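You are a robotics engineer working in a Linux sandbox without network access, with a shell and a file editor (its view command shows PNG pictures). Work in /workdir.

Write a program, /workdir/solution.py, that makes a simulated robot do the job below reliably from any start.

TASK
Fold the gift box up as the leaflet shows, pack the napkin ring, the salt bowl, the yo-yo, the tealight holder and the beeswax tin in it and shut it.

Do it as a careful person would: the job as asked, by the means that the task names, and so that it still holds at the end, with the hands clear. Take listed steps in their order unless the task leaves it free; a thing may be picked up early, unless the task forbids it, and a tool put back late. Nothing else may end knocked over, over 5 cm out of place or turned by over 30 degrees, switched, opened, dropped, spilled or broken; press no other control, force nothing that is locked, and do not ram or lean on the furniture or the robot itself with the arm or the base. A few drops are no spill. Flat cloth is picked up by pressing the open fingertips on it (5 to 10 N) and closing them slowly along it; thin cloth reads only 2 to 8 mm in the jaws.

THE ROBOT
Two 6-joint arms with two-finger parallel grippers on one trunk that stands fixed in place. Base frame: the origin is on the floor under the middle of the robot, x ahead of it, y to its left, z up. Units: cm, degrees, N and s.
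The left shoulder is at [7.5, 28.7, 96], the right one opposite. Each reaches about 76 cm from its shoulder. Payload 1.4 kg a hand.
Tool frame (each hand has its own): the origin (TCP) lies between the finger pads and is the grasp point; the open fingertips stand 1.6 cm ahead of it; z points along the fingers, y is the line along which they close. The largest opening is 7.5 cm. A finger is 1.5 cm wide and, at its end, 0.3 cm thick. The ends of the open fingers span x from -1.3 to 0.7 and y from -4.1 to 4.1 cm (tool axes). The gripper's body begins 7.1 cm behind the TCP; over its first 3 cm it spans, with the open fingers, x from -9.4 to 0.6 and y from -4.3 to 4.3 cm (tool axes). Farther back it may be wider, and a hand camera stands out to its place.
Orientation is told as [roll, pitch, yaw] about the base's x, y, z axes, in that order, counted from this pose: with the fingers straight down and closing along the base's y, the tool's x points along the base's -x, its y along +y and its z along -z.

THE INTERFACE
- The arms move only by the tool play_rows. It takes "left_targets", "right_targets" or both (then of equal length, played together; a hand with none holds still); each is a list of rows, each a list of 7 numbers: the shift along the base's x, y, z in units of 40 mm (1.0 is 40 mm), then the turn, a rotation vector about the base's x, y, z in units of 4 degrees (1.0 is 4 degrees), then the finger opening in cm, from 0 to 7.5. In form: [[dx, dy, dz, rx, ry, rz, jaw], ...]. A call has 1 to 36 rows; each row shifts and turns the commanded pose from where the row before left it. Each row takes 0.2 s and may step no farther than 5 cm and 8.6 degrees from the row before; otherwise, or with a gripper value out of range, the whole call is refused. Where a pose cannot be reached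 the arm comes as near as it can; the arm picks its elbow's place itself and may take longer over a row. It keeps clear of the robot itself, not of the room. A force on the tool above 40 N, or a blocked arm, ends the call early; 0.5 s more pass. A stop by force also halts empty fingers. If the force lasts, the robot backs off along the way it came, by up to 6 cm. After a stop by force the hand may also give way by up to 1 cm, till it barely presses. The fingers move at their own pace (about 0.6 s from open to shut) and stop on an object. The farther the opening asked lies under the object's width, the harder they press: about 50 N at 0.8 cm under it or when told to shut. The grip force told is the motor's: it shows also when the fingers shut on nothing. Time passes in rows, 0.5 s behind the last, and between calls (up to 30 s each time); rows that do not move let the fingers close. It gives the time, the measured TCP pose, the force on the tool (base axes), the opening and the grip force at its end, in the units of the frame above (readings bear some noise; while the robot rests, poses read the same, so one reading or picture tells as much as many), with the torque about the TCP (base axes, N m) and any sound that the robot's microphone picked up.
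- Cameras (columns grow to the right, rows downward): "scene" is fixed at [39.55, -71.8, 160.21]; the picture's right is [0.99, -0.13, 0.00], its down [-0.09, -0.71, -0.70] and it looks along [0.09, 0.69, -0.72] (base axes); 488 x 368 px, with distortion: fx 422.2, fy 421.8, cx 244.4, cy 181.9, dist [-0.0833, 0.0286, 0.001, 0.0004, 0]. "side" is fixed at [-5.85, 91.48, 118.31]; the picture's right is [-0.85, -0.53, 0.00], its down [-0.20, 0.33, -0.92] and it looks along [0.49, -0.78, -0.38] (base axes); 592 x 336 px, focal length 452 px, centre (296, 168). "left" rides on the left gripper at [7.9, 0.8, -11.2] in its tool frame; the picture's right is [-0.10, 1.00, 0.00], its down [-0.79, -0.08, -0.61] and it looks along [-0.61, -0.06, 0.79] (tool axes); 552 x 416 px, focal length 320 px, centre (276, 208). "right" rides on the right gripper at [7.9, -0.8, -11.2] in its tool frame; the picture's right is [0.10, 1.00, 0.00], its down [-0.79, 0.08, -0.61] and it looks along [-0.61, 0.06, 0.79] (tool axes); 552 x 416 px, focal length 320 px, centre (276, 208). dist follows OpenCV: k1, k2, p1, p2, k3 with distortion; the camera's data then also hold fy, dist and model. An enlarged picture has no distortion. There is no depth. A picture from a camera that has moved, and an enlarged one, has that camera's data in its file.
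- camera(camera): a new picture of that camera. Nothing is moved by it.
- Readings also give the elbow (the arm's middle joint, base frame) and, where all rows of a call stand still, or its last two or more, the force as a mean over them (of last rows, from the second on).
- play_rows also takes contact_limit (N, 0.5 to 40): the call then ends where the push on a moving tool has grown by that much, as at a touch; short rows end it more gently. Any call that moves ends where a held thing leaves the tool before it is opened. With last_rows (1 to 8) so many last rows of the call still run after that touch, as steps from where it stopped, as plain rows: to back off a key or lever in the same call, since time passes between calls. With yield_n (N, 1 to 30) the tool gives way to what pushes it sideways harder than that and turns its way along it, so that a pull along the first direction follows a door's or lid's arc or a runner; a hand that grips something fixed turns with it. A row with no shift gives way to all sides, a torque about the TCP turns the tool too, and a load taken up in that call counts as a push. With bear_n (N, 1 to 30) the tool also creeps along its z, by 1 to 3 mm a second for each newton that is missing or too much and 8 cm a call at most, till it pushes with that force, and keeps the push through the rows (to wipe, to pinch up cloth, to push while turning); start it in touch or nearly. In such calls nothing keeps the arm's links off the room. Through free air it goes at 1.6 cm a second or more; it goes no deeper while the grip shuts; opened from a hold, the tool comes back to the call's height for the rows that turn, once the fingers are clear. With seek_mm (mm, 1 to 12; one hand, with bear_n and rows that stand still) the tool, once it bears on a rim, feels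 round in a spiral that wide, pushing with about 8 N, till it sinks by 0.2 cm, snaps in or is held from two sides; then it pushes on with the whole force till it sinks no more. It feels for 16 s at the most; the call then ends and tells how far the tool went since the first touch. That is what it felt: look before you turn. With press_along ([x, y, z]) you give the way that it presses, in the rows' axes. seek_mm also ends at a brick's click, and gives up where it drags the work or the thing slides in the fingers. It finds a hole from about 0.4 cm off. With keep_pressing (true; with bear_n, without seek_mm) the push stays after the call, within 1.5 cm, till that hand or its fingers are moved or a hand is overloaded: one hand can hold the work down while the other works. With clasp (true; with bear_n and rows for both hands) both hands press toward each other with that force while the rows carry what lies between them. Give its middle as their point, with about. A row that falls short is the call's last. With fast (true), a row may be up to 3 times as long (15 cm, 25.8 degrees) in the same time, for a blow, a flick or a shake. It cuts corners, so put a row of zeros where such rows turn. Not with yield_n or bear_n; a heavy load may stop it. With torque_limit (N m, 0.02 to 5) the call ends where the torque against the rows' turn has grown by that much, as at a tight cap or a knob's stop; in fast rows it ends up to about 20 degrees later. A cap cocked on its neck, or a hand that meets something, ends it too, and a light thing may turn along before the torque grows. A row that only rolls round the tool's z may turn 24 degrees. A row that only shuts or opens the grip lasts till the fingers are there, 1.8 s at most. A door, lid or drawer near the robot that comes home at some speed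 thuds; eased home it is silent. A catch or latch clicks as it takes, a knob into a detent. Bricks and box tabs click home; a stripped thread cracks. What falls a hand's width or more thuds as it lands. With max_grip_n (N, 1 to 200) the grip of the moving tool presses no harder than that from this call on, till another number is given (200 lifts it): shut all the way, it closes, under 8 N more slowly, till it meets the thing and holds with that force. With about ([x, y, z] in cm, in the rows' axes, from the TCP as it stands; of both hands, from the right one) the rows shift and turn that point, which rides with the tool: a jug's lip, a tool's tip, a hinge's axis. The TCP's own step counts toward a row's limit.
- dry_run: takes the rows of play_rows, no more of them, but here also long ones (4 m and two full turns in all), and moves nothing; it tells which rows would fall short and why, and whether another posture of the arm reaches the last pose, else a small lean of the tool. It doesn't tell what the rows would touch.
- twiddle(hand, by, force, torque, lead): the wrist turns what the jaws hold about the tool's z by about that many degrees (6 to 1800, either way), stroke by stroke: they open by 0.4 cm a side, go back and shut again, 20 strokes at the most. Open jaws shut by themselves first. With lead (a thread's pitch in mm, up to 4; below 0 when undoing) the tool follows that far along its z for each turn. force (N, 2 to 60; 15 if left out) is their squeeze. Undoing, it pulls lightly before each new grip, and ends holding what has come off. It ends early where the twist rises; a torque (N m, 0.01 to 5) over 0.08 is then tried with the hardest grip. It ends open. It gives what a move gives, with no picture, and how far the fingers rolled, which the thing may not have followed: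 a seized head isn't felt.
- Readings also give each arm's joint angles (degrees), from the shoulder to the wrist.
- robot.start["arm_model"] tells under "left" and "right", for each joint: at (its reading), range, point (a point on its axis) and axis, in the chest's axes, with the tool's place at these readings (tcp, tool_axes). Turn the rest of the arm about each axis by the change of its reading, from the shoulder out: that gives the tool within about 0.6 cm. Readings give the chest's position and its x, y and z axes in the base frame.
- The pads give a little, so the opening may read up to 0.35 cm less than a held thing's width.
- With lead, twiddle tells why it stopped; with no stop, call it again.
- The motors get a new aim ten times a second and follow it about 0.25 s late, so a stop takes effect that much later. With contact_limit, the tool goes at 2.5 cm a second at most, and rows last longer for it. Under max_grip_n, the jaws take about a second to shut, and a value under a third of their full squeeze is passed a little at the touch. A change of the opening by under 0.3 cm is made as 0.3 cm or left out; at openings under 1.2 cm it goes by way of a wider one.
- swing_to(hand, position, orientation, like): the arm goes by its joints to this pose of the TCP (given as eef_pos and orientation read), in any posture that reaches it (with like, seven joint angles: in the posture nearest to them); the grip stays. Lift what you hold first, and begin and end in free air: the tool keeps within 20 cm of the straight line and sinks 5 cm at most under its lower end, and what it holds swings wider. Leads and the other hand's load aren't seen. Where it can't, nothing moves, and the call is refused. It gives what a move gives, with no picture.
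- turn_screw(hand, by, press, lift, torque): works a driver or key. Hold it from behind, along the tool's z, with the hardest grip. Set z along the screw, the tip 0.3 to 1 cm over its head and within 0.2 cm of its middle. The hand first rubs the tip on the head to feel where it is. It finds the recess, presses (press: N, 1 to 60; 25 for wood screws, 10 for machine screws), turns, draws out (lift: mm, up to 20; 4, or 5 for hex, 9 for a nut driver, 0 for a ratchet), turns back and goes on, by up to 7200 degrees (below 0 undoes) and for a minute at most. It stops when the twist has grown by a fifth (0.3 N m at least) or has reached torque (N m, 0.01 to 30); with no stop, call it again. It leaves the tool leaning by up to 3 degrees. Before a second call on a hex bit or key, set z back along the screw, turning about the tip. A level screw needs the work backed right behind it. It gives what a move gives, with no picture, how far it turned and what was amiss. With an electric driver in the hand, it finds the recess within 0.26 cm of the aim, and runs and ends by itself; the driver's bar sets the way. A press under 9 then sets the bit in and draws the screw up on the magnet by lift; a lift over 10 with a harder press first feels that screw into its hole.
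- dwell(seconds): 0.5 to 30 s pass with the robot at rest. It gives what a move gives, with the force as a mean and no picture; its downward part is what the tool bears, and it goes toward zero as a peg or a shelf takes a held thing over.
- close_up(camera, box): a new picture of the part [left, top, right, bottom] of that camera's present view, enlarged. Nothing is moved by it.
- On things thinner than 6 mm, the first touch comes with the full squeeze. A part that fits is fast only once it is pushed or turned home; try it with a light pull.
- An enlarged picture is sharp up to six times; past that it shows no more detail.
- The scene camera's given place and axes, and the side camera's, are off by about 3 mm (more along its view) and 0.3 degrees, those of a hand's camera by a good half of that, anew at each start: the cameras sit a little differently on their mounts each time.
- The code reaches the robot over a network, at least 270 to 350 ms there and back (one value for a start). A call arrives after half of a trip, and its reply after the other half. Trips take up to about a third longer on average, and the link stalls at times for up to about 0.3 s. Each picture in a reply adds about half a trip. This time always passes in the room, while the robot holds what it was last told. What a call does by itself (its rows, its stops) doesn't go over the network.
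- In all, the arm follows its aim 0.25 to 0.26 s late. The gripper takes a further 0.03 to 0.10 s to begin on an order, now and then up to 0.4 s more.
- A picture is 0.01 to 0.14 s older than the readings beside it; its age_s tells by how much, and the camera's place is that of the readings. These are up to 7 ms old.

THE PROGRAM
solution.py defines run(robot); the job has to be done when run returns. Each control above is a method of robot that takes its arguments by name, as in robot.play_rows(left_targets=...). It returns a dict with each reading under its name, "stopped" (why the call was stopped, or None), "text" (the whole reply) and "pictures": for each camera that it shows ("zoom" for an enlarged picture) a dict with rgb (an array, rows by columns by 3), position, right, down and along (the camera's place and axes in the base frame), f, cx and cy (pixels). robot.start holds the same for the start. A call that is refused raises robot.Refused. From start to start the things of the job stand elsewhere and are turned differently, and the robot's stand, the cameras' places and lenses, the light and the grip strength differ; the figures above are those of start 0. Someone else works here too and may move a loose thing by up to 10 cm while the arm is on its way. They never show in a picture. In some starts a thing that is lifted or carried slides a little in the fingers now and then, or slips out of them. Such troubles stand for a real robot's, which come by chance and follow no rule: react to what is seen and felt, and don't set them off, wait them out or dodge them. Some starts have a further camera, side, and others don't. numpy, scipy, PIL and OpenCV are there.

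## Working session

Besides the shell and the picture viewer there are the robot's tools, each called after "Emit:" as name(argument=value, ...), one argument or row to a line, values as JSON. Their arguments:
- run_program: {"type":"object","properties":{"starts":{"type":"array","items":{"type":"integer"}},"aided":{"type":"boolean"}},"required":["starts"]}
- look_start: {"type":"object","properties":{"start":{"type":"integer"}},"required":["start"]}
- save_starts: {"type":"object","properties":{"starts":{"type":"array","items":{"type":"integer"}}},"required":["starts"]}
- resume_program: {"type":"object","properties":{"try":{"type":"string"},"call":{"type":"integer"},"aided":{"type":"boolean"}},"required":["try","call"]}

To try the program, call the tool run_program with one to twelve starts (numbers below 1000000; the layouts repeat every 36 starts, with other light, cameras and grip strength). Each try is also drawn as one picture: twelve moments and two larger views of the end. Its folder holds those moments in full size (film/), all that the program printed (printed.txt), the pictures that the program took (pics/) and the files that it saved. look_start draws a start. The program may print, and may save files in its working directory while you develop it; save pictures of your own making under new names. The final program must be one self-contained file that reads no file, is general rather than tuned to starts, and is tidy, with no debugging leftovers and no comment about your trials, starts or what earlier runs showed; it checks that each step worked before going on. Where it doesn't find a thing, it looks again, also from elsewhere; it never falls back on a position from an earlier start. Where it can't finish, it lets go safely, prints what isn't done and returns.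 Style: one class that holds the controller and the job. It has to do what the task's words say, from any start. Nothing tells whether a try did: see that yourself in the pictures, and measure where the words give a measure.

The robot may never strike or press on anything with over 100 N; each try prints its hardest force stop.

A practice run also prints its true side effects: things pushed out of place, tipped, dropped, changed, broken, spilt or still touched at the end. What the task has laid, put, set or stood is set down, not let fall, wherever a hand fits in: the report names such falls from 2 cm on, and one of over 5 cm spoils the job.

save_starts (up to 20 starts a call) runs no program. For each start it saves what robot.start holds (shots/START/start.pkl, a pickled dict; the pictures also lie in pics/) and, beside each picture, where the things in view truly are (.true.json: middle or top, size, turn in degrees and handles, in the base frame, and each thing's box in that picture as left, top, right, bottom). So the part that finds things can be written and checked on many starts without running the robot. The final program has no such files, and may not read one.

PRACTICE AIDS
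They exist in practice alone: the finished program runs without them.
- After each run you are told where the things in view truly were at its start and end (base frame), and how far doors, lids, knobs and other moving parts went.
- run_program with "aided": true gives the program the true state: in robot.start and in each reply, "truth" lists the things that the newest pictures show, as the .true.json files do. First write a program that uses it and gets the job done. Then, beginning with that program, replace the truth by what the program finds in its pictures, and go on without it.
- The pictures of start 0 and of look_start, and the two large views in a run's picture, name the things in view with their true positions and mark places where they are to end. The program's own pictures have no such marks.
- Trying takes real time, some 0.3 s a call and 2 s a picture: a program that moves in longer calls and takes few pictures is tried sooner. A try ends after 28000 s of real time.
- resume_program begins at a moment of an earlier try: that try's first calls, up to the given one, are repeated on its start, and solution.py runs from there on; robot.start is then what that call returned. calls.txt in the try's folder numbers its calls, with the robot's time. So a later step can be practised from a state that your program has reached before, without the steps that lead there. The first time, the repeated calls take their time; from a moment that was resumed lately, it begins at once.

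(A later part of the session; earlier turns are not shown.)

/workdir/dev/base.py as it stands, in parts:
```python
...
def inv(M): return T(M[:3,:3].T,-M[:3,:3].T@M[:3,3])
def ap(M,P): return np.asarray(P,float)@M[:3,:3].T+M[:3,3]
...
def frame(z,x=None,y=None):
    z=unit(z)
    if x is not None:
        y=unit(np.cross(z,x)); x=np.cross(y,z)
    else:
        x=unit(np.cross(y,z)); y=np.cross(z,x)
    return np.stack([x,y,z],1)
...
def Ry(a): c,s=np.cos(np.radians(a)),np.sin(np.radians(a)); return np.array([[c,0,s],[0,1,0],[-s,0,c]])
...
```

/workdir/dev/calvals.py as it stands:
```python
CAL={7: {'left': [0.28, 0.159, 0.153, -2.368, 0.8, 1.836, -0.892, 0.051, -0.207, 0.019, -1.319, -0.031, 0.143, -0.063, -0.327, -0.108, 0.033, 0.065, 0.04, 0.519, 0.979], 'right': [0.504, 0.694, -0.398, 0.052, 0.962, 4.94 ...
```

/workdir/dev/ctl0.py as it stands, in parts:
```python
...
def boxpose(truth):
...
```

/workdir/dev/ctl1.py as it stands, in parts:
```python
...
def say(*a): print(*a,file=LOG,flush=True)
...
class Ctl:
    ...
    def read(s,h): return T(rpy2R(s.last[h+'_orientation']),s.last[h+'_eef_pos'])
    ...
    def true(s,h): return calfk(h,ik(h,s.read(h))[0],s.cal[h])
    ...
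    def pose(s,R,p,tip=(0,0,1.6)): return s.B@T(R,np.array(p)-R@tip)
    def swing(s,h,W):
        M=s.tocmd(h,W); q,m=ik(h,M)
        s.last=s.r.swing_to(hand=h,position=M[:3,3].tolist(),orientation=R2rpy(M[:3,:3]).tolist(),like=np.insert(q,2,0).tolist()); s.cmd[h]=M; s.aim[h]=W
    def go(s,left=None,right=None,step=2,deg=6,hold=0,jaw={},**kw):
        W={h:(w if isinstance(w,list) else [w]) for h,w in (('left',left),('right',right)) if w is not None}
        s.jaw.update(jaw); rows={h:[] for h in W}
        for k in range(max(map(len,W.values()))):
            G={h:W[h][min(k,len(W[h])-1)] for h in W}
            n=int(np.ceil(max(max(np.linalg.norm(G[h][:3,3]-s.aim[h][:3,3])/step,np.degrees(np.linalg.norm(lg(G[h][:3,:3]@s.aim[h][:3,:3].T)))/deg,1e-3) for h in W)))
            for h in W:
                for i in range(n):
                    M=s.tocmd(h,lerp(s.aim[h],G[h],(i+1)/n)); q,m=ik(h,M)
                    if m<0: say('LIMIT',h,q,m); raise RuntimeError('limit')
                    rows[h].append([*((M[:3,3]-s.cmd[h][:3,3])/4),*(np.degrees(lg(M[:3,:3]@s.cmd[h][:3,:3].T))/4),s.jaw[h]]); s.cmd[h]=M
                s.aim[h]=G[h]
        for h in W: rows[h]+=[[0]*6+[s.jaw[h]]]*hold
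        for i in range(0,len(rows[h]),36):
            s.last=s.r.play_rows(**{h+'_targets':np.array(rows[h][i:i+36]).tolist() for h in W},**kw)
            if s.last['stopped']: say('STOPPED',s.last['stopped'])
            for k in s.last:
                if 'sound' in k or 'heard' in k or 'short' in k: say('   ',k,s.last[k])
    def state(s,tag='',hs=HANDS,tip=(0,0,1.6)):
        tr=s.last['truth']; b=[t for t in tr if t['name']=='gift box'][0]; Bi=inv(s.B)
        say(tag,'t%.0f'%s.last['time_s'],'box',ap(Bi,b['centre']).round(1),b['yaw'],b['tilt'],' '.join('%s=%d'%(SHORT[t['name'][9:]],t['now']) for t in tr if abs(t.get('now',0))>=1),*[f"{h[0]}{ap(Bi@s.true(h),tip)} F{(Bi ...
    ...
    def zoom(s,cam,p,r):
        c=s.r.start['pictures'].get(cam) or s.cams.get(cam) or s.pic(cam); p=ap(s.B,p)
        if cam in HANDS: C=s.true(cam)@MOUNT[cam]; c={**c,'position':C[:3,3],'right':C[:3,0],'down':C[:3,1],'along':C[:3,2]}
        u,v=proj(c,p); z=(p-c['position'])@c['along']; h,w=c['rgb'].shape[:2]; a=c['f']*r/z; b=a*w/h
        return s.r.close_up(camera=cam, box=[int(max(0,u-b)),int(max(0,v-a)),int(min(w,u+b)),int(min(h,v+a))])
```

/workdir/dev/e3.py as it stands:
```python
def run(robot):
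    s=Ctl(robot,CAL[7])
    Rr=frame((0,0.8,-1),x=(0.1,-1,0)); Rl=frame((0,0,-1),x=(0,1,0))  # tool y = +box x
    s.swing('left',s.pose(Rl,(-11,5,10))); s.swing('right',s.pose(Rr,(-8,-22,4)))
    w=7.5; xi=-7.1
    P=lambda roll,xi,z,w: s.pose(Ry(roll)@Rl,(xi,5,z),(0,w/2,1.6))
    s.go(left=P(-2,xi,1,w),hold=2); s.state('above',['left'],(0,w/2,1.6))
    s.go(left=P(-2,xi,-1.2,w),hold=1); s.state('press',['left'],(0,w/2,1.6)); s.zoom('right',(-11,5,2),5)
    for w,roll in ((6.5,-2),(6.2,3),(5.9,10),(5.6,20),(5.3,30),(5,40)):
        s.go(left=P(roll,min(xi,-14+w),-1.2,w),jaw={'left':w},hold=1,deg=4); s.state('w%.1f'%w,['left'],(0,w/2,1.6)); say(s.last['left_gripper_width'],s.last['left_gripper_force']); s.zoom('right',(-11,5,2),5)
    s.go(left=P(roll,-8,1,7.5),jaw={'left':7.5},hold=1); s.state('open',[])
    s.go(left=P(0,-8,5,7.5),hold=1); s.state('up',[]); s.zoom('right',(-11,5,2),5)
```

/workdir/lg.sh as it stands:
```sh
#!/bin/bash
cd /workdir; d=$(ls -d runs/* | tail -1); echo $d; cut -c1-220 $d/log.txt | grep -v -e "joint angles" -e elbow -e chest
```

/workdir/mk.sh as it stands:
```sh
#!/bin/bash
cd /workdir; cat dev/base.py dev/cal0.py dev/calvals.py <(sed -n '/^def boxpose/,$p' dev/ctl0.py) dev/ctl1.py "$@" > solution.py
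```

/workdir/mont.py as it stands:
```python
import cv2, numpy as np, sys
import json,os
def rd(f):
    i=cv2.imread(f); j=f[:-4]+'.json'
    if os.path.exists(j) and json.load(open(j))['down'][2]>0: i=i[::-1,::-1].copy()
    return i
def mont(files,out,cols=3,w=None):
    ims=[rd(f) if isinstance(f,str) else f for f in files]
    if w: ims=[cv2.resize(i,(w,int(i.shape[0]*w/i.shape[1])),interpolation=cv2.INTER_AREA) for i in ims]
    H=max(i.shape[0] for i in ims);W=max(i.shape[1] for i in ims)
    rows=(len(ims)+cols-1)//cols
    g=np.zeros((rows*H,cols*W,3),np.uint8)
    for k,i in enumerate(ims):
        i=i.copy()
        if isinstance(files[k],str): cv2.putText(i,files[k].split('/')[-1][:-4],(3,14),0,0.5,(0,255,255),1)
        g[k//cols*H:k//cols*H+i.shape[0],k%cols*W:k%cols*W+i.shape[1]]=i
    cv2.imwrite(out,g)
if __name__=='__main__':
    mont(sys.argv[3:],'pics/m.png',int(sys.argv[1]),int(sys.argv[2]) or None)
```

Emit:
run_program(
  starts=[7],
  aided=true,
)

```text
start 7: the program crashed; ended at 2 s after 2 calls; force stops 0; side effects: none; picture: runs/012_start7/film.png
truly, at the start (base frame, cm): gift box middle [42.7, 7.7, 74.1], turned 23.0 degrees; napkin ring middle [27.1, -15.5, 75.2], turned 51.0 degrees; gift box inside top [42.7, 7.9, 74.3], turned 23.0 degrees; salt bowl middle [35.4, -21.7, 75.2], turned -157.0 degrees; yo-yo middle [56.1, -23.1, 75.2], turned 11.0 degrees; tealight holder middle [25.9, -23.5, 75.2], turned -94.0 degrees; beeswax tin middle [42.2, -41.3, 75.0], turned 75.0 degrees; gift box left side middle [32.1, 3.1, 74.1], turned to 0.0 degrees (shut 90.0, open 0.0); gift box left front ear middle [37.0, -8.1, 74.1], turned to -0.0 degrees (shut 90.0, open 0.0); gift box left back ear middle [27.3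, 14.2, 74.1], turned to 0.0 degrees (shut 90.0, open 0.0); gift box front wall middle [47.6, -3.4, 74.1], turned to -0.0 degrees (shut 90.0, open 0.0); gift box back wall middle [37.9, 18.8, 74.1], turned to -0.0 degrees (shut 90.0, open 0.0); gift box wall top middle [48.7, -6.0, 74.1], turned to -0.0 degrees (shut 90.0, open 0.0); gift box inner wall middle [49.8, -8.5, 74.1], turned to 0.0 degrees (shut 90.0, open 0.0); gift box left lid wing middle [23.5, 25.6, 74.1], turned to 0.0 degrees (shut 90.0, open 0.0); gift box right side middle [53.4, 12.3, 74.1], turned to 0.0 degrees (shut 90.0, open 0.0)
truly, at the end (base frame, cm): gift box middle [42.7, 7.7, 74.1], turned 23.0 degrees; napkin ring middle [27.1, -15.5, 75.2], turned 51.0 degrees; gift box inside top [42.7, 7.9, 74.3], turned 23.0 degrees; salt bowl middle [35.4, -21.7, 75.2], turned -157.0 degrees; yo-yo middle [56.1, -23.1, 75.2], turned 11.0 degrees; tealight holder middle [25.9, -23.5, 75.2], turned -94.0 degrees; beeswax tin middle [42.2, -41.3, 75.0], turned 75.0 degrees; gift box left side middle [32.1, 3.1, 74.1], turned to 0.0 degrees (shut 90.0, open 0.0); gift box left back ear middle [27.3, 14.2, 74.1], turned to 0.0 degrees (shut 90.0, open 0.0); gift box back wall middle [37.9, 18.8, 74.1], turned to -0.0 degrees (shut 90.0, open 0.0); gift box left front ear middle [37.0, -8.1, 74.1], turned to -0.0 degrees (shut 90.0, open 0.0); gift box left lid wing middle [23.5, 25.6, 74.1], turned to 0.0 degrees (shut 90.0, open 0.0); gift box front wall middle [47.6, -3.4, 74.1], turned to -0.0 degrees (shut 90.0, open 0.0); gift box lid middle [33.3, 29.5, 74.1], turned to 0.0 degrees (shut 90.0, open 0.0); gift box wall top middle [48.7, -6.0, 74.1], turned to -0.0 degrees (shut 90.0, open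 0.0); gift box right side middle [53.4, 12.3, 74.1], turned to 0.0 degrees (shut 90.0, open 0.0)
truly, parts that move: gift box left side turns from 90 (shut) to 0 (open) degrees: 0 at the start, 0 to 0 on the way, 0 at the end; gift box left front ear turns from 90 (shut) to 0 (open) degrees: -0 at the start, -0 to -0 on the way, -0 at the end; gift box left back ear turns from 90 (shut) to 0 (open) degrees: 0 at the start, 0 to 0 on the way, 0 at the end; gift box front wall turns from 90 (shut) to 0 (open) degrees: -0 at the start, -0 to -0 on the way, -0 at the end; gift box back wall turns from 90 (shut) to 0 (open) degrees: -0 at the start, -0 to -0 on the way, -0 at the end; gift box wall top turns from 90 (shut) to 0 (open) degrees: -0 at the start, -0 to -0 on the way, -0 at the end; gift box inner wall turns from 90 (shut) to 0 (open) degrees: 0 at the start, 0 to 0 on the way, 0 at the end; gift box left lid wing turns from 90 (shut) to 0 (open) degrees: 0 at the start, 0 to 0 on the way, 0 at the end
Traceback (most recent call last):
  File "solution.py", line 140, in run
    s.swing('left',s.pose(Rl,(-11,5,10))); s.swing('right',s.pose(Rr,(-8,-22,4)))
                                           ~~~~~~~^^^^^^^^^^^^^^^^^^^^^^^^^^^^^^^
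  File "solution.py", line 108, in swing
    s.last=s.r.swing_to(hand=h,position=M[:3,3].tolist(),orientation=R2rpy(M[:3,:3]).tolist(),like=np.insert(q,2,0).tolist()); s.cmd[h]=M; s.aim[h]=W
           ~~~~~~~~~~~~^^^^^^^^^^^^^^^^^^^^^^^^^^^^^^^^^^^^^^^^^^^^^^^^^^^^^^^^^^^^^^^^^^^^^^^^^^^^^^^^^^^^^^^^^^^^^^^^^^^^^^
Refused: it found no way there; nothing moved
```

```bash
cd /workdir; ./lg.sh; d=$(ls -d runs/* | tail -1); python3 mont.py 4 330 $d/pics/*zoom.png
```

```text
runs/012_start7[ WARN:0@0.009] global loadsave.cpp:275 findDecoder imread_('runs/012_start7/pics/*zoom.png'): can't open/read file: check file path/integrity
Traceback (most recent call last):
  File "/workdir/mont.py", line 19, in <module>
    mont(sys.argv[3:],'pics/m.png',int(sys.argv[1]),int(sys.argv[2]) or None)
    ~~~~^^^^^^^^^^^^^^^^^^^^^^^^^^^^^^^^^^^^^^^^^^^^^^^^^^^^^^^^^^^^^^^^^^^^^
  File "/workdir/mont.py", line 9, in mont
    if w: ims=[cv2.resize(i,(w,int(i.shape[0]*w/i.shape[1])),interpolation=cv2.INTER_AREA) for i in ims]
                                   ^^^^^^^
AttributeError: 'NoneType' object has no attribute 'shape'
```

View /workdir/pics/m.png

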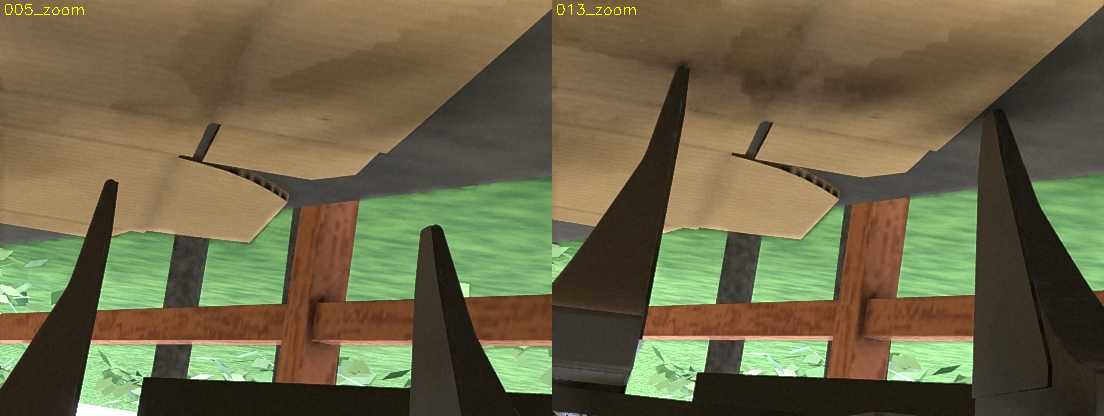

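```bash
cd /workdir; sed -i 's/x=(0.1,-1,0)/x=(-0.1,-1,0)/' dev/e3.py; ./mk.sh dev/e3.py; python3 mock.py 7
```

```text
mock ok 20 calls
```

Emit:
run_program(
  starts=[7],
  aided=true,
)

```text
start 7: the program ran to its end; ended at 24 s after 20 calls; force stops 0; side effects: none; picture: runs/013_start7/film.png
truly, at the start (base frame, cm): gift box middle [42.7, 7.7, 74.1], turned 23.0 degrees; napkin ring middle [27.1, -15.5, 75.2], turned 51.0 degrees; gift box inside top [42.7, 7.9, 74.3], turned 23.0 degrees; salt bowl middle [35.4, -21.7, 75.2], turned -157.0 degrees; yo-yo middle [56.1, -23.1, 75.2], turned 11.0 degrees; tealight holder middle [25.9, -23.5, 75.2], turned -94.0 degrees; beeswax tin middle [42.2, -41.3, 75.0], turned 75.0 degrees; gift box left side middle [32.1, 3.1, 74.1], turned to 0.0 degrees (shut 90.0, open 0.0); gift box left front ear middle [37.0, -8.1, 74.1], turned to -0.0 degrees (shut 90.0, open 0.0); gift box left back ear middle [27.3, 14.2, 74.1], turned to 0.0 degrees (shut 90.0, open 0.0); gift box front wall middle [47.6, -3.4, 74.1], turned to -0.0 degrees (shut 90.0, open 0.0); gift box back wall middle [37.9, 18.8, 74.1], turned to -0.0 degrees (shut 90.0, open 0.0); gift box wall top middle [48.7, -6.0, 74.1], turned to -0.0 degrees (shut 90.0, open 0.0); gift box inner wall middle [49.8, -8.5, 74.1], turned to 0.0 degrees (shut 90.0, open 0.0); gift box left lid wing middle [23.5, 25.6, 74.1], turned to 0.0 degrees (shut 90.0, open 0.0); gift box right side middle [53.4, 12.3, 74.1], turned to 0.0 degrees (shut 90.0, open 0.0)
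truly, at the end (base frame, cm): gift box middle [42.6, 7.7, 74.2], turned 24.0 degrees; napkin ring middle [27.1, -15.5, 75.2], turned 51.0 degrees; gift box inside top [42.6, 7.8, 74.3], turned 24.0 degrees; salt bowl middle [35.4, -21.7, 75.2], turned -157.0 degrees; yo-yo middle [56.1, -23.1, 75.2], turned 11.0 degrees; tealight holder middle [25.9, -23.5, 75.2], turned -94.0 degrees; beeswax tin middle [42.2, -41.3, 75.0], turned 75.0 degrees; gift box left side middle [32.0, 3.1, 74.2], turned to 0.0 degrees (shut 90.0, open 0.0); gift box left back ear middle [27.2, 14.1, 74.2], turned to 0.0 degrees (shut 90.0, open 0.0); gift box inner wall middle [49.7, -8.5, 74.2], turned to -0.0 degrees (shut 90.0, open 0.0); gift box wall top middle [48.6, -6.0, 74.2], turned to -0.0 degrees (shut 90.0, open 0.0); gift box left front ear middle [36.9, -8.2, 74.2], turned to 0.0 degrees (shut 90.0, open 0.0); gift box front wall middle [47.5, -3.4, 74.2], turned to 0.0 degrees (shut 90.0, open 0.0); gift box back wall middle [37.8, 18.8, 74.2], turned to 0.0 degrees (shut 90.0, open 0.0); gift box left lid wing middle [23.3, 25.5, 74.2], turned to 0.0 degrees (shut 90.0, open 0.0); gift box lid middle [33.2, 29.4, 74.1], turned to -0.0 degrees (shut 90.0, open 0.0)
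truly, parts that move: gift box left side turns from 90 (shut) to 0 (open) degrees: 0 at the start, 0 to 5.2 on the way, 0 at the end; gift box left front ear turns from 90 (shut) to 0 (open) degrees: -0 at the start, -0 to -0 on the way, 0 at the end; gift box left back ear turns from 90 (shut) to 0 (open) degrees: 0 at the start, 0 to 0 on the way, 0 at the end; gift box front wall turns from 90 (shut) to 0 (open) degrees: -0 at the start, -0 to -0 on the way, 0 at the end; gift box back wall turns from 90 (shut) to 0 (open) degrees: -0 at the start, -0 to -0 on the way, 0 at the end; gift box wall top turns from 90 (shut) to 0 (open) degrees: -0 at the start, -0 to -0 on the way, -0 at the end; gift box inner wall turns from 90 (shut) to 0 (open) degrees: 0 at the start, 0 to 0 on the way, -0 at the end; gift box left lid wing turns from 90 (shut) to 0 (open) degrees: 0 at the start, 0 to 0 on the way, 0 at the end
```

```bash
cd /workdir; ./lg.sh; d=$(ls -d runs/* | tail -1); python3 mont.py 4 330 $d/pics/*zoom.png
```

```text
runs/013_start7
above t5 box [-0.   0.   0.1] 23.0 0  l[-7.03  4.85  1.29] F[ 0.5 -0.9  0.4]
press t7 box [ 0.  -0.   0.1] 23.0 0  l[-6.98  4.83  0.42] F[-1.1  0.4 10.4]
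w6.5 t9 box [0.2 0.  0.1] 23.0 0  l[-7.41  4.8   0.43] F[-1.   1.6  8.2]
6.59 4.9
w6.2 t11 box [ 0.3 -0.   0.1] 23.0 0 LS=5 l[-7.57  4.81  0.44] F[-2.  -0.1  7.5]
6.26 4.7
w5.9 t13 box [ 0.4 -0.1  0.1] 23.0 0  l[-7.66  4.77  0.45] F[0.1 0.3 7.7]
5.86 0.0
w5.6 t15 box [ 0.3 -0.   0.1] 23.0 0  l[-7.7  4.8  0.5] F[-0.6  0.8  7. ]
5.54 0.0
w5.3 t17 box [ 0.3 -0.   0.1] 23.0 0  l[-7.93  4.73  0.54] F[1.7 0.6 7. ]
5.21 0.1
w5.0 t19 box [-0.1  0.   0.1] 24.0 0  l[-8.26  4.7   0.57] F[1.6 0.4 5.4]
4.89 0.0
open t21 box [-0.1  0.   0.2] 24.0 0 
up t24 box [-0.1  0.   0.2] 24.0 0 
```

View /workdir/pics/m.png

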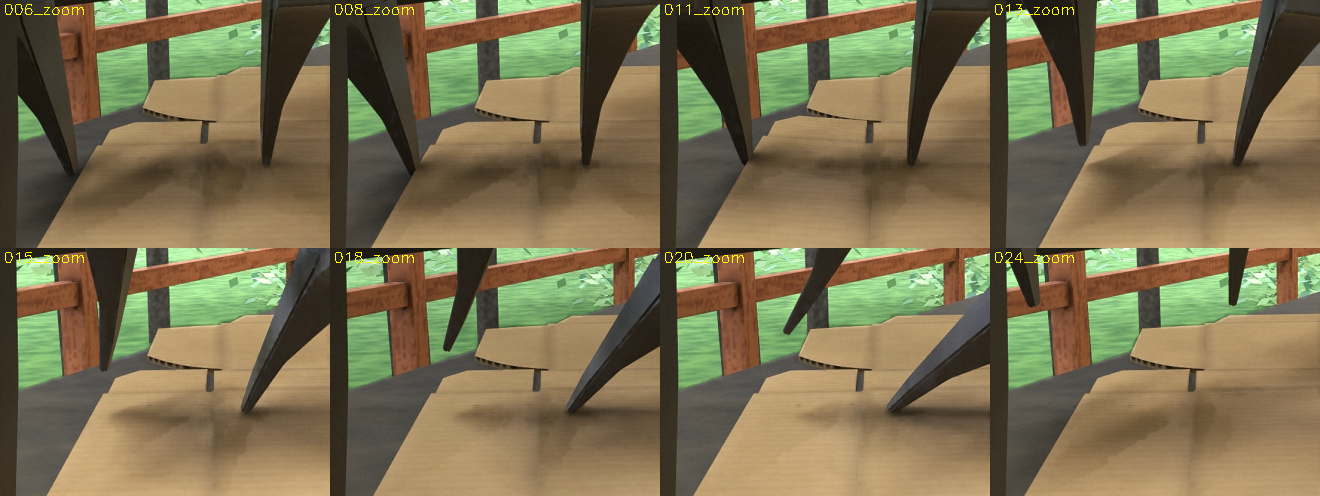

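```bash
cd /workdir; cat > dev/e5.py <<'E'
def run(robot):
    s=Ctl(robot,CAL[7])
    Rr=frame((0,0.8,-1),x=(-0.1,-1,0)); Rl=frame((0,0,-1),x=(0,1,0))  # tool y = +box x
    s.swing('left',s.pose(Rl,(-11,5,10))); s.swing('right',s.pose(Rr,(-8,-22,4)))
    P=lambda roll,xi,z,w: s.pose(Ry(roll)@Rl,(xi,5,z),(0,w/2,1.6))
    def st(t):
        w=s.last['left_gripper_width']; s.state(t,['left'],(0,w/2,1.6)); say('    ',w,s.last['left_gripper_force'])
    def ang(): return [t['now'] for t in s.last['truth'] if t['name']=='gift box left side'][0]
    for F,r0 in ((8,-4),(12,-6),(5,-4)):
        s.B=boxpose(s.last['truth'])
        s.go(left=P(r0,-7.1,1.5,7.5),jaw={'left':7.5},hold=1)
        s.go(left=P(r0,-7.1,-2.5,7.5),hold=1); st('press')
        s.go(left=P(r0,-7.4,-2.5,6.6),jaw={'left':0},hold=2,max_grip_n=F); st('pinch'); s.zoom('right',(-11,5,2),5)
        s.go(left=P(25,-7.4,-2.5,6.5),deg=8); st('roll'); s.zoom('right',(-11,5,2),5)
        if ang()>10:
            s.go(left=P(40,-7.4,-2.5,6.2),deg=8); st('roll'); s.zoom('right',(-11,5,2),5)
        s.go(left=s.aim['left'],jaw={'left':7.5},hold=1); st('open')
        s.go(left=P(0,-8,5,7.5),hold=1); st('up')
        if ang()>10: break
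E
./mk.sh dev/e5.py; python3 mock.py 7
```

```text
mock ok 26 calls
```

Emit:
run_program(
  starts=[7],
  aided=true,
)

```text
start 7: the program ran to its end; ended at 38 s after 26 calls; force stops 1, the hardest at 40 N; side effects: none; picture: runs/014_start7/film.png
truly, at the start (base frame, cm): gift box middle [42.7, 7.7, 74.1], turned 23.0 degrees; napkin ring middle [27.1, -15.5, 75.2], turned 51.0 degrees; gift box inside top [42.7, 7.9, 74.3], turned 23.0 degrees; salt bowl middle [35.4, -21.7, 75.2], turned -157.0 degrees; yo-yo middle [56.1, -23.1, 75.2], turned 11.0 degrees; tealight holder middle [25.9, -23.5, 75.2], turned -94.0 degrees; beeswax tin middle [42.2, -41.3, 75.0], turned 75.0 degrees; gift box left side middle [32.1, 3.1, 74.1], turned to 0.0 degrees (shut 90.0, open 0.0); gift box left front ear middle [37.0, -8.1, 74.1], turned to -0.0 degrees (shut 90.0, open 0.0); gift box left back ear middle [27.3, 14.2, 74.1], turned to 0.0 degrees (shut 90.0, open 0.0); gift box front wall middle [47.6, -3.4, 74.1], turned to -0.0 degrees (shut 90.0, open 0.0); gift box back wall middle [37.9, 18.8, 74.1], turned to -0.0 degrees (shut 90.0, open 0.0); gift box wall top middle [48.7, -6.0, 74.1], turned to -0.0 degrees (shut 90.0, open 0.0); gift box inner wall middle [49.8, -8.5, 74.1], turned to 0.0 degrees (shut 90.0, open 0.0); gift box left lid wing middle [23.5, 25.6, 74.1], turned to 0.0 degrees (shut 90.0, open 0.0); gift box right side middle [53.4, 12.3, 74.1], turned to 0.0 degrees (shut 90.0, open 0.0)
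truly, at the end (base frame, cm): gift box middle [46.7, 9.8, 74.2], turned 25.0 degrees; napkin ring middle [27.1, -15.5, 75.2], turned 51.0 degrees; gift box inside top [46.6, 9.9, 74.3], turned 25.0 degrees; salt bowl middle [35.4, -21.7, 75.2], turned -157.0 degrees; yo-yo middle [56.1, -23.1, 75.2], turned 11.0 degrees; tealight holder middle [25.9, -23.5, 75.2], turned -94.0 degrees; beeswax tin middle [42.2, -41.3, 75.0], turned 75.0 degrees; gift box left side middle [36.1, 4.9, 74.2], turned to 0.0 degrees (shut 90.0, open 0.0); gift box left back ear middle [31.1, 15.8, 74.2], turned to 0.0 degrees (shut 90.0, open 0.0); gift box left front ear middle [41.3, -6.2, 74.2], turned to 0.0 degrees (shut 90.0, open 0.0); gift box inner wall middle [54.1, -6.3, 74.2], turned to 0.0 degrees (shut 90.0, open 0.0); gift box wall top middle [53.0, -3.8, 74.2], turned to 0.0 degrees (shut 90.0, open 0.0); gift box back wall middle [41.6, 20.8, 74.2], turned to 0.0 degrees (shut 90.0, open 0.0); gift box front wall middle [51.8, -1.2, 74.2], turned to 0.0 degrees (shut 90.0, open 0.0); gift box left lid wing middle [26.9, 27.1, 74.2], turned to 0.0 degrees (shut 90.0, open 0.0); gift box lid middle [36.7, 31.3, 74.2], turned to -0.0 degrees (shut 90.0, open 0.0)
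truly, parts that move: gift box left side turns from 90 (shut) to 0 (open) degrees: 0 at the start, 0 to 0 on the way, 0 at the end; gift box left front ear turns from 90 (shut) to 0 (open) degrees: -0 at the start, -0 to -0 on the way, 0 at the end; gift box left back ear turns from 90 (shut) to 0 (open) degrees: 0 at the start, 0 to 0 on the way, 0 at the end; gift box front wall turns from 90 (shut) to 0 (open) degrees: -0 at the start, -0 to -0 on the way, 0 at the end; gift box back wall turns from 90 (shut) to 0 (open) degrees: -0 at the start, -0 to -0 on the way, 0 at the end; gift box wall top turns from 90 (shut) to 0 (open) degrees: -0 at the start, -0 to -0 on the way, 0 at the end; gift box inner wall turns from 90 (shut) to 0 (open) degrees: 0 at the start, 0 to 0 on the way, 0 at the end; gift box left lid wing turns from 90 (shut) to 0 (open) degrees: 0 at the start, 0 to 0 on the way, 0 at the end
```

```bash
cd /workdir; ./lg.sh; d=$(ls -d runs/* | tail -1); python3 mont.py 4 330 $d/pics/*zoom.png
```

```text
runs/014_start7
STOPPED stopped in row 3 (left hand): the force on the tool passed its limit at 40 N (the readings are from after the stop); the commanded pose is now the measured one
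press t6 box [-0.1  0.   0.1] 23.0 0  l[-7.    4.7   0.69] F[-0.1  0.8  0.6]
     7.51 0.0
pinch t8 box [ 0.5 -0.   0.2] 24.0 0  l[-7.61  4.73  0.65] F[ 1.2 -0.8 -0.3]
     5.99 0.0
roll t11 box [1.4 0.  0.2] 24.0 0  l[-9.6   4.65  1.8 ] F[ 2.9 -1.9  0. ]
     1.51 0.1
open t13 box [1.4 0.  0.1] 24.0 0  l[-7.02  4.71  0.62] F[-0.2  0.5  2.2]
     7.48 0.1
up t15 box [1.4 0.  0.2] 24.0 0  l[-7.87  4.78  7.89] F[ 0.9  0.1 -0.1]
     7.51 0.1
press t18 box [-0.  -0.   0.2] 24.0 0  l[-6.96  4.47  0.92] F[ 0.8 -0.5  3.9]
     7.48 0.2
pinch t20 box [0.7 0.1 0.2] 24.0 0  l[-7.66  4.53  0.77] F[-2.3  0.4  1.6]
     5.7 0.3
roll t23 box [1.6 0.1 0.2] 24.0 0  l[-9.85  4.55  2.02] F[ 2.5 -2.7 -1.6]
     0.81 0.1
open t25 box [1.7 0.1 0.1] 24.0 0  l[-6.91  4.67  0.62] F[ 0.1 -0.6  1.1]
     7.45 0.0
up t27 box [1.7 0.1 0.2] 24.0 0  l[-7.9   4.83  8.07] F[ 1.4 -0.7  0.2]
     7.45 0.1
press t30 box [ 0.  -0.   0.2] 24.0 0  l[-7.08  4.55  0.85] F[-0.2 -0.5  0.4]
     7.45 0.0
pinch t32 box [0.4 0.  0.2] 25.0 0  l[-7.73  4.73  0.65] F[-1.   2.1  0.5]
     5.94 0.0
roll t34 box [1.3 0.1 0.2] 25.0 0  l[-9.1   4.78  1.6 ] F[-2.9  3.1  0.5]
     2.65 0.0
open t36 box [1.4 0.1 0.1] 25.0 0  l[-6.95  4.71  0.63] F[-1.3  0.8  0.2]
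     7.45 0.1
up t38 box [1.4 0.1 0.2] 25.0 0  l[-7.82  4.63  7.99] F[ 0.2 -0.7 -0.6]
     7.45 0.0
```

```bash
cd /workdir; python3 - <<'E'
s=open('dev/ctl1.py').read()
s=s.replace("""            if s.last['stopped']: say('STOPPED',s.last['stopped'])
""","""            if s.last['stopped']:
                say('STOPPED',s.last['stopped'])
                for h in W: s.cmd[h]=s.read(h); s.aim[h]=s.true(h)
                return
""")
open('dev/ctl1.py','w').write(s)
s=open('dev/e5.py').read()
s=s.replace("s.go(left=P(r0,-7.1,-2.5,7.5),hold=1)","s.go(left=P(r0,-7.1,-2.5,7.5),step=0.5,hold=1)").replace("((8,-4),(12,-6),(5,-4))","((8,-3),(12,-3),(5,-3))")
open('dev/e5.py','w').write(s)
E
./mk.sh dev/e5.py; python3 mock.py 7
```

```text
mock ok 26 calls
```

Emit:
run_program(
  starts=[7],
  aided=true,
)

```text
start 7: the program ran to its end; ended at 41 s after 26 calls; force stops 0; side effects: none; picture: runs/015_start7/film.png
truly, at the start (base frame, cm): gift box middle [42.7, 7.7, 74.1], turned 23.0 degrees; napkin ring middle [27.1, -15.5, 75.2], turned 51.0 degrees; gift box inside top [42.7, 7.9, 74.3], turned 23.0 degrees; salt bowl middle [35.4, -21.7, 75.2], turned -157.0 degrees; yo-yo middle [56.1, -23.1, 75.2], turned 11.0 degrees; tealight holder middle [25.9, -23.5, 75.2], turned -94.0 degrees; beeswax tin middle [42.2, -41.3, 75.0], turned 75.0 degrees; gift box left side middle [32.1, 3.1, 74.1], turned to 0.0 degrees (shut 90.0, open 0.0); gift box left front ear middle [37.0, -8.1, 74.1], turned to -0.0 degrees (shut 90.0, open 0.0); gift box left back ear middle [27.3, 14.2, 74.1], turned to 0.0 degrees (shut 90.0, open 0.0); gift box front wall middle [47.6, -3.4, 74.1], turned to -0.0 degrees (shut 90.0, open 0.0); gift box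 back wall middle [37.9, 18.8, 74.1], turned to -0.0 degrees (shut 90.0, open 0.0); gift box wall top middle [48.7, -6.0, 74.1], turned to -0.0 degrees (shut 90.0, open 0.0); gift box inner wall middle [49.8, -8.5, 74.1], turned to 0.0 degrees (shut 90.0, open 0.0); gift box left lid wing middle [23.5, 25.6, 74.1], turned to 0.0 degrees (shut 90.0, open 0.0); gift box right side middle [53.4, 12.3, 74.1], turned to 0.0 degrees (shut 90.0, open 0.0)
truly, at the end (base frame, cm): gift box middle [41.0, 6.8, 74.2], turned 22.0 degrees; napkin ring middle [27.1, -15.5, 75.2], turned 51.0 degrees; gift box inside top [41.0, 7.0, 74.3], turned 22.0 degrees; salt bowl middle [35.4, -21.7, 75.2], turned -157.0 degrees; yo-yo middle [56.1, -23.1, 75.2], turned 11.0 degrees; tealight holder middle [25.9, -23.5, 75.2], turned -94.0 degrees; beeswax tin middle [42.2, -41.3, 75.0], turned 75.0 degrees; gift box left side middle [30.3, 2.4, 74.3], turned to 4.0 degrees (shut 90.0, open 0.0); gift box inner wall middle [47.7, -9.5, 74.2], turned to -0.0 degrees (shut 90.0, open 0.0); gift box left back ear middle [25.7, 13.6, 74.3], turned to 0.0 degrees (shut 90.0, open 0.0); gift box wall top middle [46.7, -7.0, 74.2], turned to -0.0 degrees (shut 90.0, open 0.0); gift box front wall middle [45.6, -4.4, 74.2], turned to 0.0 degrees (shut 90.0, open 0.0); gift box left front ear middle [34.9, -8.9, 74.3], turned to 0.0 degrees (shut 90.0, open 0.0); gift box back wall middle [36.4, 18.0, 74.2], turned to -0.0 degrees (shut 90.0, open 0.0); gift box left lid wing middle [22.1, 25.1, 74.2], turned to 0.0 degrees (shut 90.0, open 0.0); gift box right front ear middle [56.4, -0.1, 74.2], turned to 0.0 degrees (shut 90.0, open 0.0)
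truly, parts that move: gift box left side turns from 90 (shut) to 0 (open) degrees: 0 at the start, 0 to 4 on the way, 4 at the end; gift box left front ear turns from 90 (shut) to 0 (open) degrees: -0 at the start, -0 to -0 on the way, 0 at the end; gift box left back ear turns from 90 (shut) to 0 (open) degrees: 0 at the start, 0 to 0 on the way, 0 at the end; gift box front wall turns from 90 (shut) to 0 (open) degrees: -0 at the start, -0 to -0 on the way, 0 at the end; gift box back wall turns from 90 (shut) to 0 (open) degrees: -0 at the start, -0 to -0 on the way, -0 at the end; gift box wall top turns from 90 (shut) to 0 (open) degrees: -0 at the start, -0 to -0 on the way, -0 at the end; gift box inner wall turns from 90 (shut) to 0 (open) degrees: 0 at the start, 0 to 0 on the way, -0 at the end; gift box left lid wing turns from 90 (shut) to 0 (open) degrees: 0 at the start, 0 to 0 on the way, 0 at the end
```

```bash
cd /workdir; ./lg.sh; d=$(ls -d runs/* | tail -1); python3 mont.py 4 330 $d/pics/*zoom.png
```

```text
runs/015_start7
press t8 box [-0.1  0.   0.1] 23.0 0  l[-7.11  4.79  0.42] F[ 0.8  2.5 18.1]
     7.48 0.0
pinch t9 box [-0.2 -0.   0.1] 23.0 0  l[-7.58  4.85  0.38] F[-3.1 -0.1 16.1]
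     6.59 9.8
roll t12 box [-0.5 -0.1  0.1] 23.0 0  l[-8.2   4.63  0.49] F[ 3.4 -2.2 10.4]
     3.73 0.1
open t15 box [-0.9 -0.2  0.1] 23.0 0  l[-8.41  4.62  0.44] F[ 0.2 -2.  13.5]
     7.42 0.0
up t17 box [-0.8 -0.1  0.2] 23.0 0  l[-8.11  5.12  4.74] F[ 0.6 -0.7 -0.7]
     7.51 0.0
press t21 box [ 0.  -0.   0.2] 23.0 0  l[-7.14  4.77  0.43] F[ 0.8  2.5 16.7]
     7.48 0.0
pinch t22 box [-0.2  0.   0.1] 23.0 0  l[-7.45  4.81  0.37] F[-1.5 -0.4 17.6]
     6.7 11.5
roll t25 box [-0.3 -0.   0.1] 23.0 0 LS=2 l[-8.26  4.63  0.47] F[ 0.1 -0.   9.9]
     4.27 0.1
open t27 box [-0.6 -0.1  0.1] 23.0 0 LS=2 l[-8.45  4.63  0.43] F[-0.9 -0.3 13. ]
     7.42 0.0
up t29 box [-0.5 -0.   0.2] 23.0 0 LS=2 l[-8.07  5.01  4.95] F[-0.3  0.   0.3]
     7.48 0.1
press t33 box [-0.  -0.   0.2] 23.0 0 LS=2 l[-7.19  4.82  0.46] F[ 0.8  2.7 17. ]
     7.48 0.0
pinch t34 box [-0.2 -0.   0.1] 23.0 0 LS=2 l[-7.54  4.85  0.4 ] F[-2.2  1.  17.1]
     6.72 4.8
roll t37 box [-0.4 -0.1  0.1] 22.0 0 LS=4 l[-7.89  4.66  0.48] F[ 0.5  1.4 11.5]
     4.91 0.0
open t39 box [-0.7 -0.1  0.1] 22.0 0 LS=4 l[-8.08  4.69  0.43] F[-0.5 -1.8 13.7]
     7.42 0.1
up t41 box [-0.7 -0.1  0.2] 22.0 0 LS=4 l[-8.09  4.8   4.88] F[ 0.2 -1.  -0.3]
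     7.51 0.1
```

```bash
cd /workdir; cat > dev/e6.py <<'E'
def run(robot):
    s=Ctl(robot,CAL[7])
    Rr=frame((0,0.8,-1),x=(-0.1,-1,0)); Rl=frame((0,0,-1),x=(0,1,0))  # tool y = +box x
    s.swing('left',s.pose(Rl,(-11,5,10))); s.swing('right',s.pose(Rr,(-12,-22,4)))
    P=lambda roll,xi,z,w: s.pose(Ry(roll)@Rl,(xi,5,z),(0,w/2,1.6))
    def ang(): return [t['now'] for t in s.last['truth'] if t['name']=='gift box left side'][0]
    def st(t):
        w=s.last['left_gripper_width']; M=inv(s.B)@s.true('left'); b=s.last['truth'][0]
        say(t,'ang',ang(),'w',w,s.last['left_gripper_force'],'roll %.1f'%np.degrees(np.arcsin(-M[2,1])),ap(inv(s.B),b['centre']).round(1),b['tilt'])
    for F,r0 in ((2.5,-4),(4,-4),(4,-4)):
        s.B=boxpose(s.last['truth'])
        s.go(left=P(r0,-7.1,1.5,7.5),jaw={'left':7.5},hold=1)
        s.go(left=P(r0,-7.1,-1.5,7.5),step=0.5,hold=1)
        s.go(left=P(r0,-7.4,-1.5,6.6),jaw={'left':0},hold=6,max_grip_n=F); st('pinch'); s.zoom('right',(-14,5,1),2)
        for r in (0,4,8,12,18,25,33):
            s.go(left=P(r,-7.4,-1.5,6.5),deg=8); st('roll')
            if r in(4,12): s.zoom('right',(-14,5,1),2)
            if ang()<r-4: break
        s.go(left=s.aim['left'],jaw={'left':7.5},hold=1); st('open')
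        s.go(left=P(0,-8,5,7.5),hold=1); st('up')
        if ang()>8: break
    for r in (-20,0,15,30,45):
        s.B=boxpose(s.last['truth'])
        s.go(left=P(0,-8,1.5,7.5),jaw={'left':7.5},hold=1,max_grip_n=200)
        s.go(left=P(0,-8.3,-1.5,7.5),step=0.5,hold=1)
        for w in (5,4,3,2,1): s.go(left=P(r*(5-w)/4,-8.5,-1.5,w),jaw={'left':w},hold=1); st(' close')
        s.zoom('right',(-10,5,2),5)
        s.go(left=P(0,-7,1,7.5),jaw={'left':7.5},hold=1); s.go(left=P(0,-7,6,7.5),hold=1); st('free')
    s.last=robot.dwell(seconds=30); st('later')
E
./mk.sh dev/e6.py; python3 mock.py 7
```

```text
mock ok 83 calls
```

Emit:
run_program(
  starts=[7],
  aided=true,
)

```text
start 7: the program crashed; ended at 114 s after 77 calls; force stops 1, the hardest at 40 N; side effects: gift box left side is still touched; picture: runs/016_start7/film.png
truly, at the start (base frame, cm): gift box middle [42.7, 7.7, 74.1], turned 23.0 degrees; napkin ring middle [27.1, -15.5, 75.2], turned 51.0 degrees; gift box inside top [42.7, 7.9, 74.3], turned 23.0 degrees; salt bowl middle [35.4, -21.7, 75.2], turned -157.0 degrees; yo-yo middle [56.1, -23.1, 75.2], turned 11.0 degrees; tealight holder middle [25.9, -23.5, 75.2], turned -94.0 degrees; beeswax tin middle [42.2, -41.3, 75.0], turned 75.0 degrees; gift box left side middle [32.1, 3.1, 74.1], turned to 0.0 degrees (shut 90.0, open 0.0); gift box left front ear middle [37.0, -8.1, 74.1], turned to -0.0 degrees (shut 90.0, open 0.0); gift box left back ear middle [27.3, 14.2, 74.1], turned to 0.0 degrees (shut 90.0, open 0.0); gift box front wall middle [47.6, -3.4, 74.1], turned to -0.0 degrees (shut 90.0, open 0.0); gift box back wall middle [37.9, 18.8, 74.1], turned to -0.0 degrees (shut 90.0, open 0.0); gift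 box wall top middle [48.7, -6.0, 74.1], turned to -0.0 degrees (shut 90.0, open 0.0); gift box inner wall middle [49.8, -8.5, 74.1], turned to 0.0 degrees (shut 90.0, open 0.0); gift box left lid wing middle [23.5, 25.6, 74.1], turned to 0.0 degrees (shut 90.0, open 0.0); gift box right side middle [53.4, 12.3, 74.1], turned to 0.0 degrees (shut 90.0, open 0.0)
truly, at the end (base frame, cm): gift box middle [50.4, 10.1, 74.1], turned 15.0 degrees; napkin ring middle [27.1, -15.5, 75.2], turned 51.0 degrees; gift box inside top [50.4, 10.3, 74.3], turned 15.0 degrees; salt bowl middle [38.5, -26.8, 75.2], turned -160.0 degrees; yo-yo middle [56.1, -23.1, 75.2], turned 11.0 degrees; tealight holder middle [25.9, -23.5, 75.2], turned -94.0 degrees; beeswax tin middle [42.2, -41.3, 75.0], turned 75.0 degrees; gift box left side middle [39.2, 7.0, 74.1], turned to -0.0 degrees (shut 90.0, open 0.0); gift box left back ear middle [36.1, 18.7, 74.2], turned to 1.1 degrees (shut 90.0, open 0.0); gift box back wall middle [47.2, 21.8, 74.1], turned to 0.0 degrees (shut 90.0, open 0.0); gift box left front ear middle [42.5, -4.8, 74.2], turned to 0.3 degrees (shut 90.0, open 0.0); gift box inner wall middle [55.1, -6.9, 74.2], turned to -0.0 degrees (shut 90.0, open 0.0); gift box left lid wing middle [33.8, 30.5, 74.2], turned to 0.0 degrees (shut 90.0, open 0.0); gift box wall top middle [54.4, -4.3, 74.2], turned to -0.0 degrees (shut 90.0, open 0.0); gift box front wall middle [53.6, -1.6, 74.2], turned to 0.0 degrees (shut 90.0, open 0.0); gift box lid middle [44.2, 33.0, 74.1], turned to -0.0 degrees (shut 90.0, open 0.0)
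truly, parts that move: gift box left side turns from 90 (shut) to 0 (open) degrees: 0 at the start, 0 to 8 on the way, -0 at the end; gift box left front ear turns from 90 (shut) to 0 (open) degrees: -0 at the start, -0 to 0.3 on the way, 0.3 at the end; gift box left back ear turns from 90 (shut) to 0 (open) degrees: 0 at the start, 0 to 1.2 on the way, 1.1 at the end; gift box front wall turns from 90 (shut) to 0 (open) degrees: -0 at the start, -0 to 0.1 on the way, 0 at the end; gift box back wall turns from 90 (shut) to 0 (open) degrees: -0 at the start, -0 to 0.1 on the way, 0 at the end; gift box wall top turns from 90 (shut) to 0 (open) degrees: -0 at the start, -0 to -0 on the way, -0 at the end; gift box inner wall turns from 90 (shut) to 0 (open) degrees: 0 at the start, 0 to 0 on the way, -0 at the end; gift box left lid wing turns from 90 (shut) to 0 (open) degrees: 0 at the start, 0 to 0 on the way, 0 at the end
Traceback (most recent call last):
  File "solution.py", line 165, in run
    for w in (5,4,3,2,1): s.go(left=P(r*(5-w)/4,-8.5,-1.5,w),jaw={'left':w},hold=1); st(' close')
                          ~~~~^^^^^^^^^^^^^^^^^^^^^^^^^^^^^^^^^^^^^^^^^^^^^^^^^^^^^
  File "solution.py", line 118, in go
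    if m<0: say('LIMIT',h,q,m); raise RuntimeError('limit')
                                ^^^^^^^^^^^^^^^^^^^^^^^^^^^
RuntimeError: limit
```

```bash
cd /workdir; ./lg.sh; d=$(ls -d runs/* | tail -1); python3 mont.py 4 330 $d/pics/*zoom.png
```

```text
runs/016_start7
pinch ang 0.5 w 5.51 2.8 roll -3.2 [ 0.1 -0.1  0.1] 0
roll ang 3.4 w 5.27 4.7 roll -0.2 [0.2 0.  0.1] 0
roll ang 8.0 w 5.24 3.9 roll 4.1 [0.2 0.  0.1] 0
roll ang 0.0 w 3.89 0.1 roll 7.8 [ 0.  -0.   0.1] 0
open ang 0.0 w 7.4 0.1 roll 10.8 [ 0.1 -0.1  0.1] 0
up ang 0.0 w 7.45 0.2 roll 0.2 [0.3 0.1 0.2] 0
pinch ang -0.0 w 6.05 4.1 roll -2.9 [-0.2 -0.   0.1] 0
roll ang 3.1 w 6.05 3.9 roll -0.2 [-0.2 -0.   0.1] 0
roll ang 7.4 w 6.02 3.1 roll 3.5 [-0.2 -0.   0.1] 0
roll ang 0.1 w 4.02 0.0 roll 7.3 [-0.4 -0.   0.1] 0
open ang 0.1 w 7.45 0.0 roll 10.0 [-0.4 -0.   0.1] 0
up ang 0.1 w 7.51 0.0 roll 0.2 [-0.3  0.   0.1] 0
pinch ang 0.1 w 5.83 9.3 roll -2.9 [-0.1  0.   0.1] 0
roll ang 2.9 w 5.4 3.6 roll -0.4 [ 0.1 -0.   0.1] 0
roll ang 7.3 w 5.4 2.7 roll 3.8 [ 0.1 -0.   0.1] 0
roll ang 0.1 w 4.35 0.0 roll 7.7 [-0.  -0.1  0.1] 0
open ang 0.1 w 7.45 0.1 roll 9.9 [ 0.2 -0.1  0.1] 0
up ang 0.1 w 7.51 0.0 roll 0.1 [ 0.3 -0.   0.2] 0
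 close ang 1.8 w 5.05 4.7 roll -0.9 [ 0.4 -0.   0.1] 0
 close ang -0.0 w 4.05 5.8 roll -4.1 [ 0.9 -0.1  0.1] 0
 close ang -0.0 w 2.97 0.3 roll -7.4 [ 1.4 -0.1  0.2] 0
 close ang -0.0 w 2.0 2.1 roll -11.3 [ 1.7 -0.2  0.2] 0
 close ang -0.0 w 1.05 1.8 roll -15.7 [ 2.3 -0.2  0.2] 0
free ang -0.0 w 7.45 0.2 roll 0.1 [ 2.3 -0.2  0.2] 0
 close ang 1.0 w 5.08 1.6 roll -1.4 [ 0.3 -0.   0.1] 0
 close ang 1.9 w 4.08 6.5 roll -0.2 [ 0.8 -0.1  0.1] 0
 close ang -0.0 w 2.94 0.1 roll 0.9 [ 1.3 -0.2  0.1] 0
 close ang -0.0 w 2.02 0.0 roll 0.9 [ 1.3 -0.2  0.1] 0
 close ang -0.0 w 0.97 0.1 roll 1.2 [ 1.2 -0.3  0.1] 0
free ang -0.0 w 7.48 0.0 roll 0.9 [ 2.4 -0.3  0.2] 0
 close ang 1.7 w 5.02 2.4 roll -0.7 [ 0.3 -0.1  0.1] 0
 close ang -0.0 w 4.0 0.1 roll 4.5 [ 0.7 -0.2  0.1] 0
 close ang -0.0 w 2.94 0.1 roll 8.3 [ 0.6 -0.2  0.1] 0
 close ang -0.0 w 1.92 0.0 roll 12.5 [ 0.5 -0.2  0.1] 0
 close ang -0.0 w 1.0 0.0 roll 16.2 [ 0.4 -0.2  0.1] 0
free ang 0.0 w 7.45 0.0 roll 0.8 [ 1.1 -0.   0.2] 0
 close ang 1.3 w 5.08 1.8 roll -1.1 [ 0.4 -0.1  0.1] 0
 close ang -0.0 w 3.94 0.1 roll 7.5 [ 0.8 -0.1  0.1] 0
 close ang -0.0 w 2.92 0.1 roll 15.8 [ 0.7 -0.2  0.1] 0
 close ang -0.0 w 2.0 0.0 roll 23.6 [ 0.6 -0.2  0.1] 0
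 close ang -0.0 w 0.97 0.0 roll 31.9 [ 0.5 -0.1  0.1] 0
free ang 0.0 w 7.51 0.0 roll 1.0 [1.4 0.1 0.2] 0
 close ang 1.8 w 5.02 2.7 roll -0.7 [ 0.2 -0.1  0.1] 0
STOPPED stopped in row 2 (left hand): the force on the tool passed its limit at 40 N (the readings are from after the stop); the commanded pose is now the measured one
 close ang 1.3 w 4.48 0.0 roll 0.1 [ 0.6 -0.2  0.2] 0
 close ang -0.0 w 2.94 0.1 roll 24.7 [ 0.6 -0.2  0.1] 0
LIMIT left [ 22.91  80.67  36.21  93.25  67.96 -58.06] -5.2546943111024405
```

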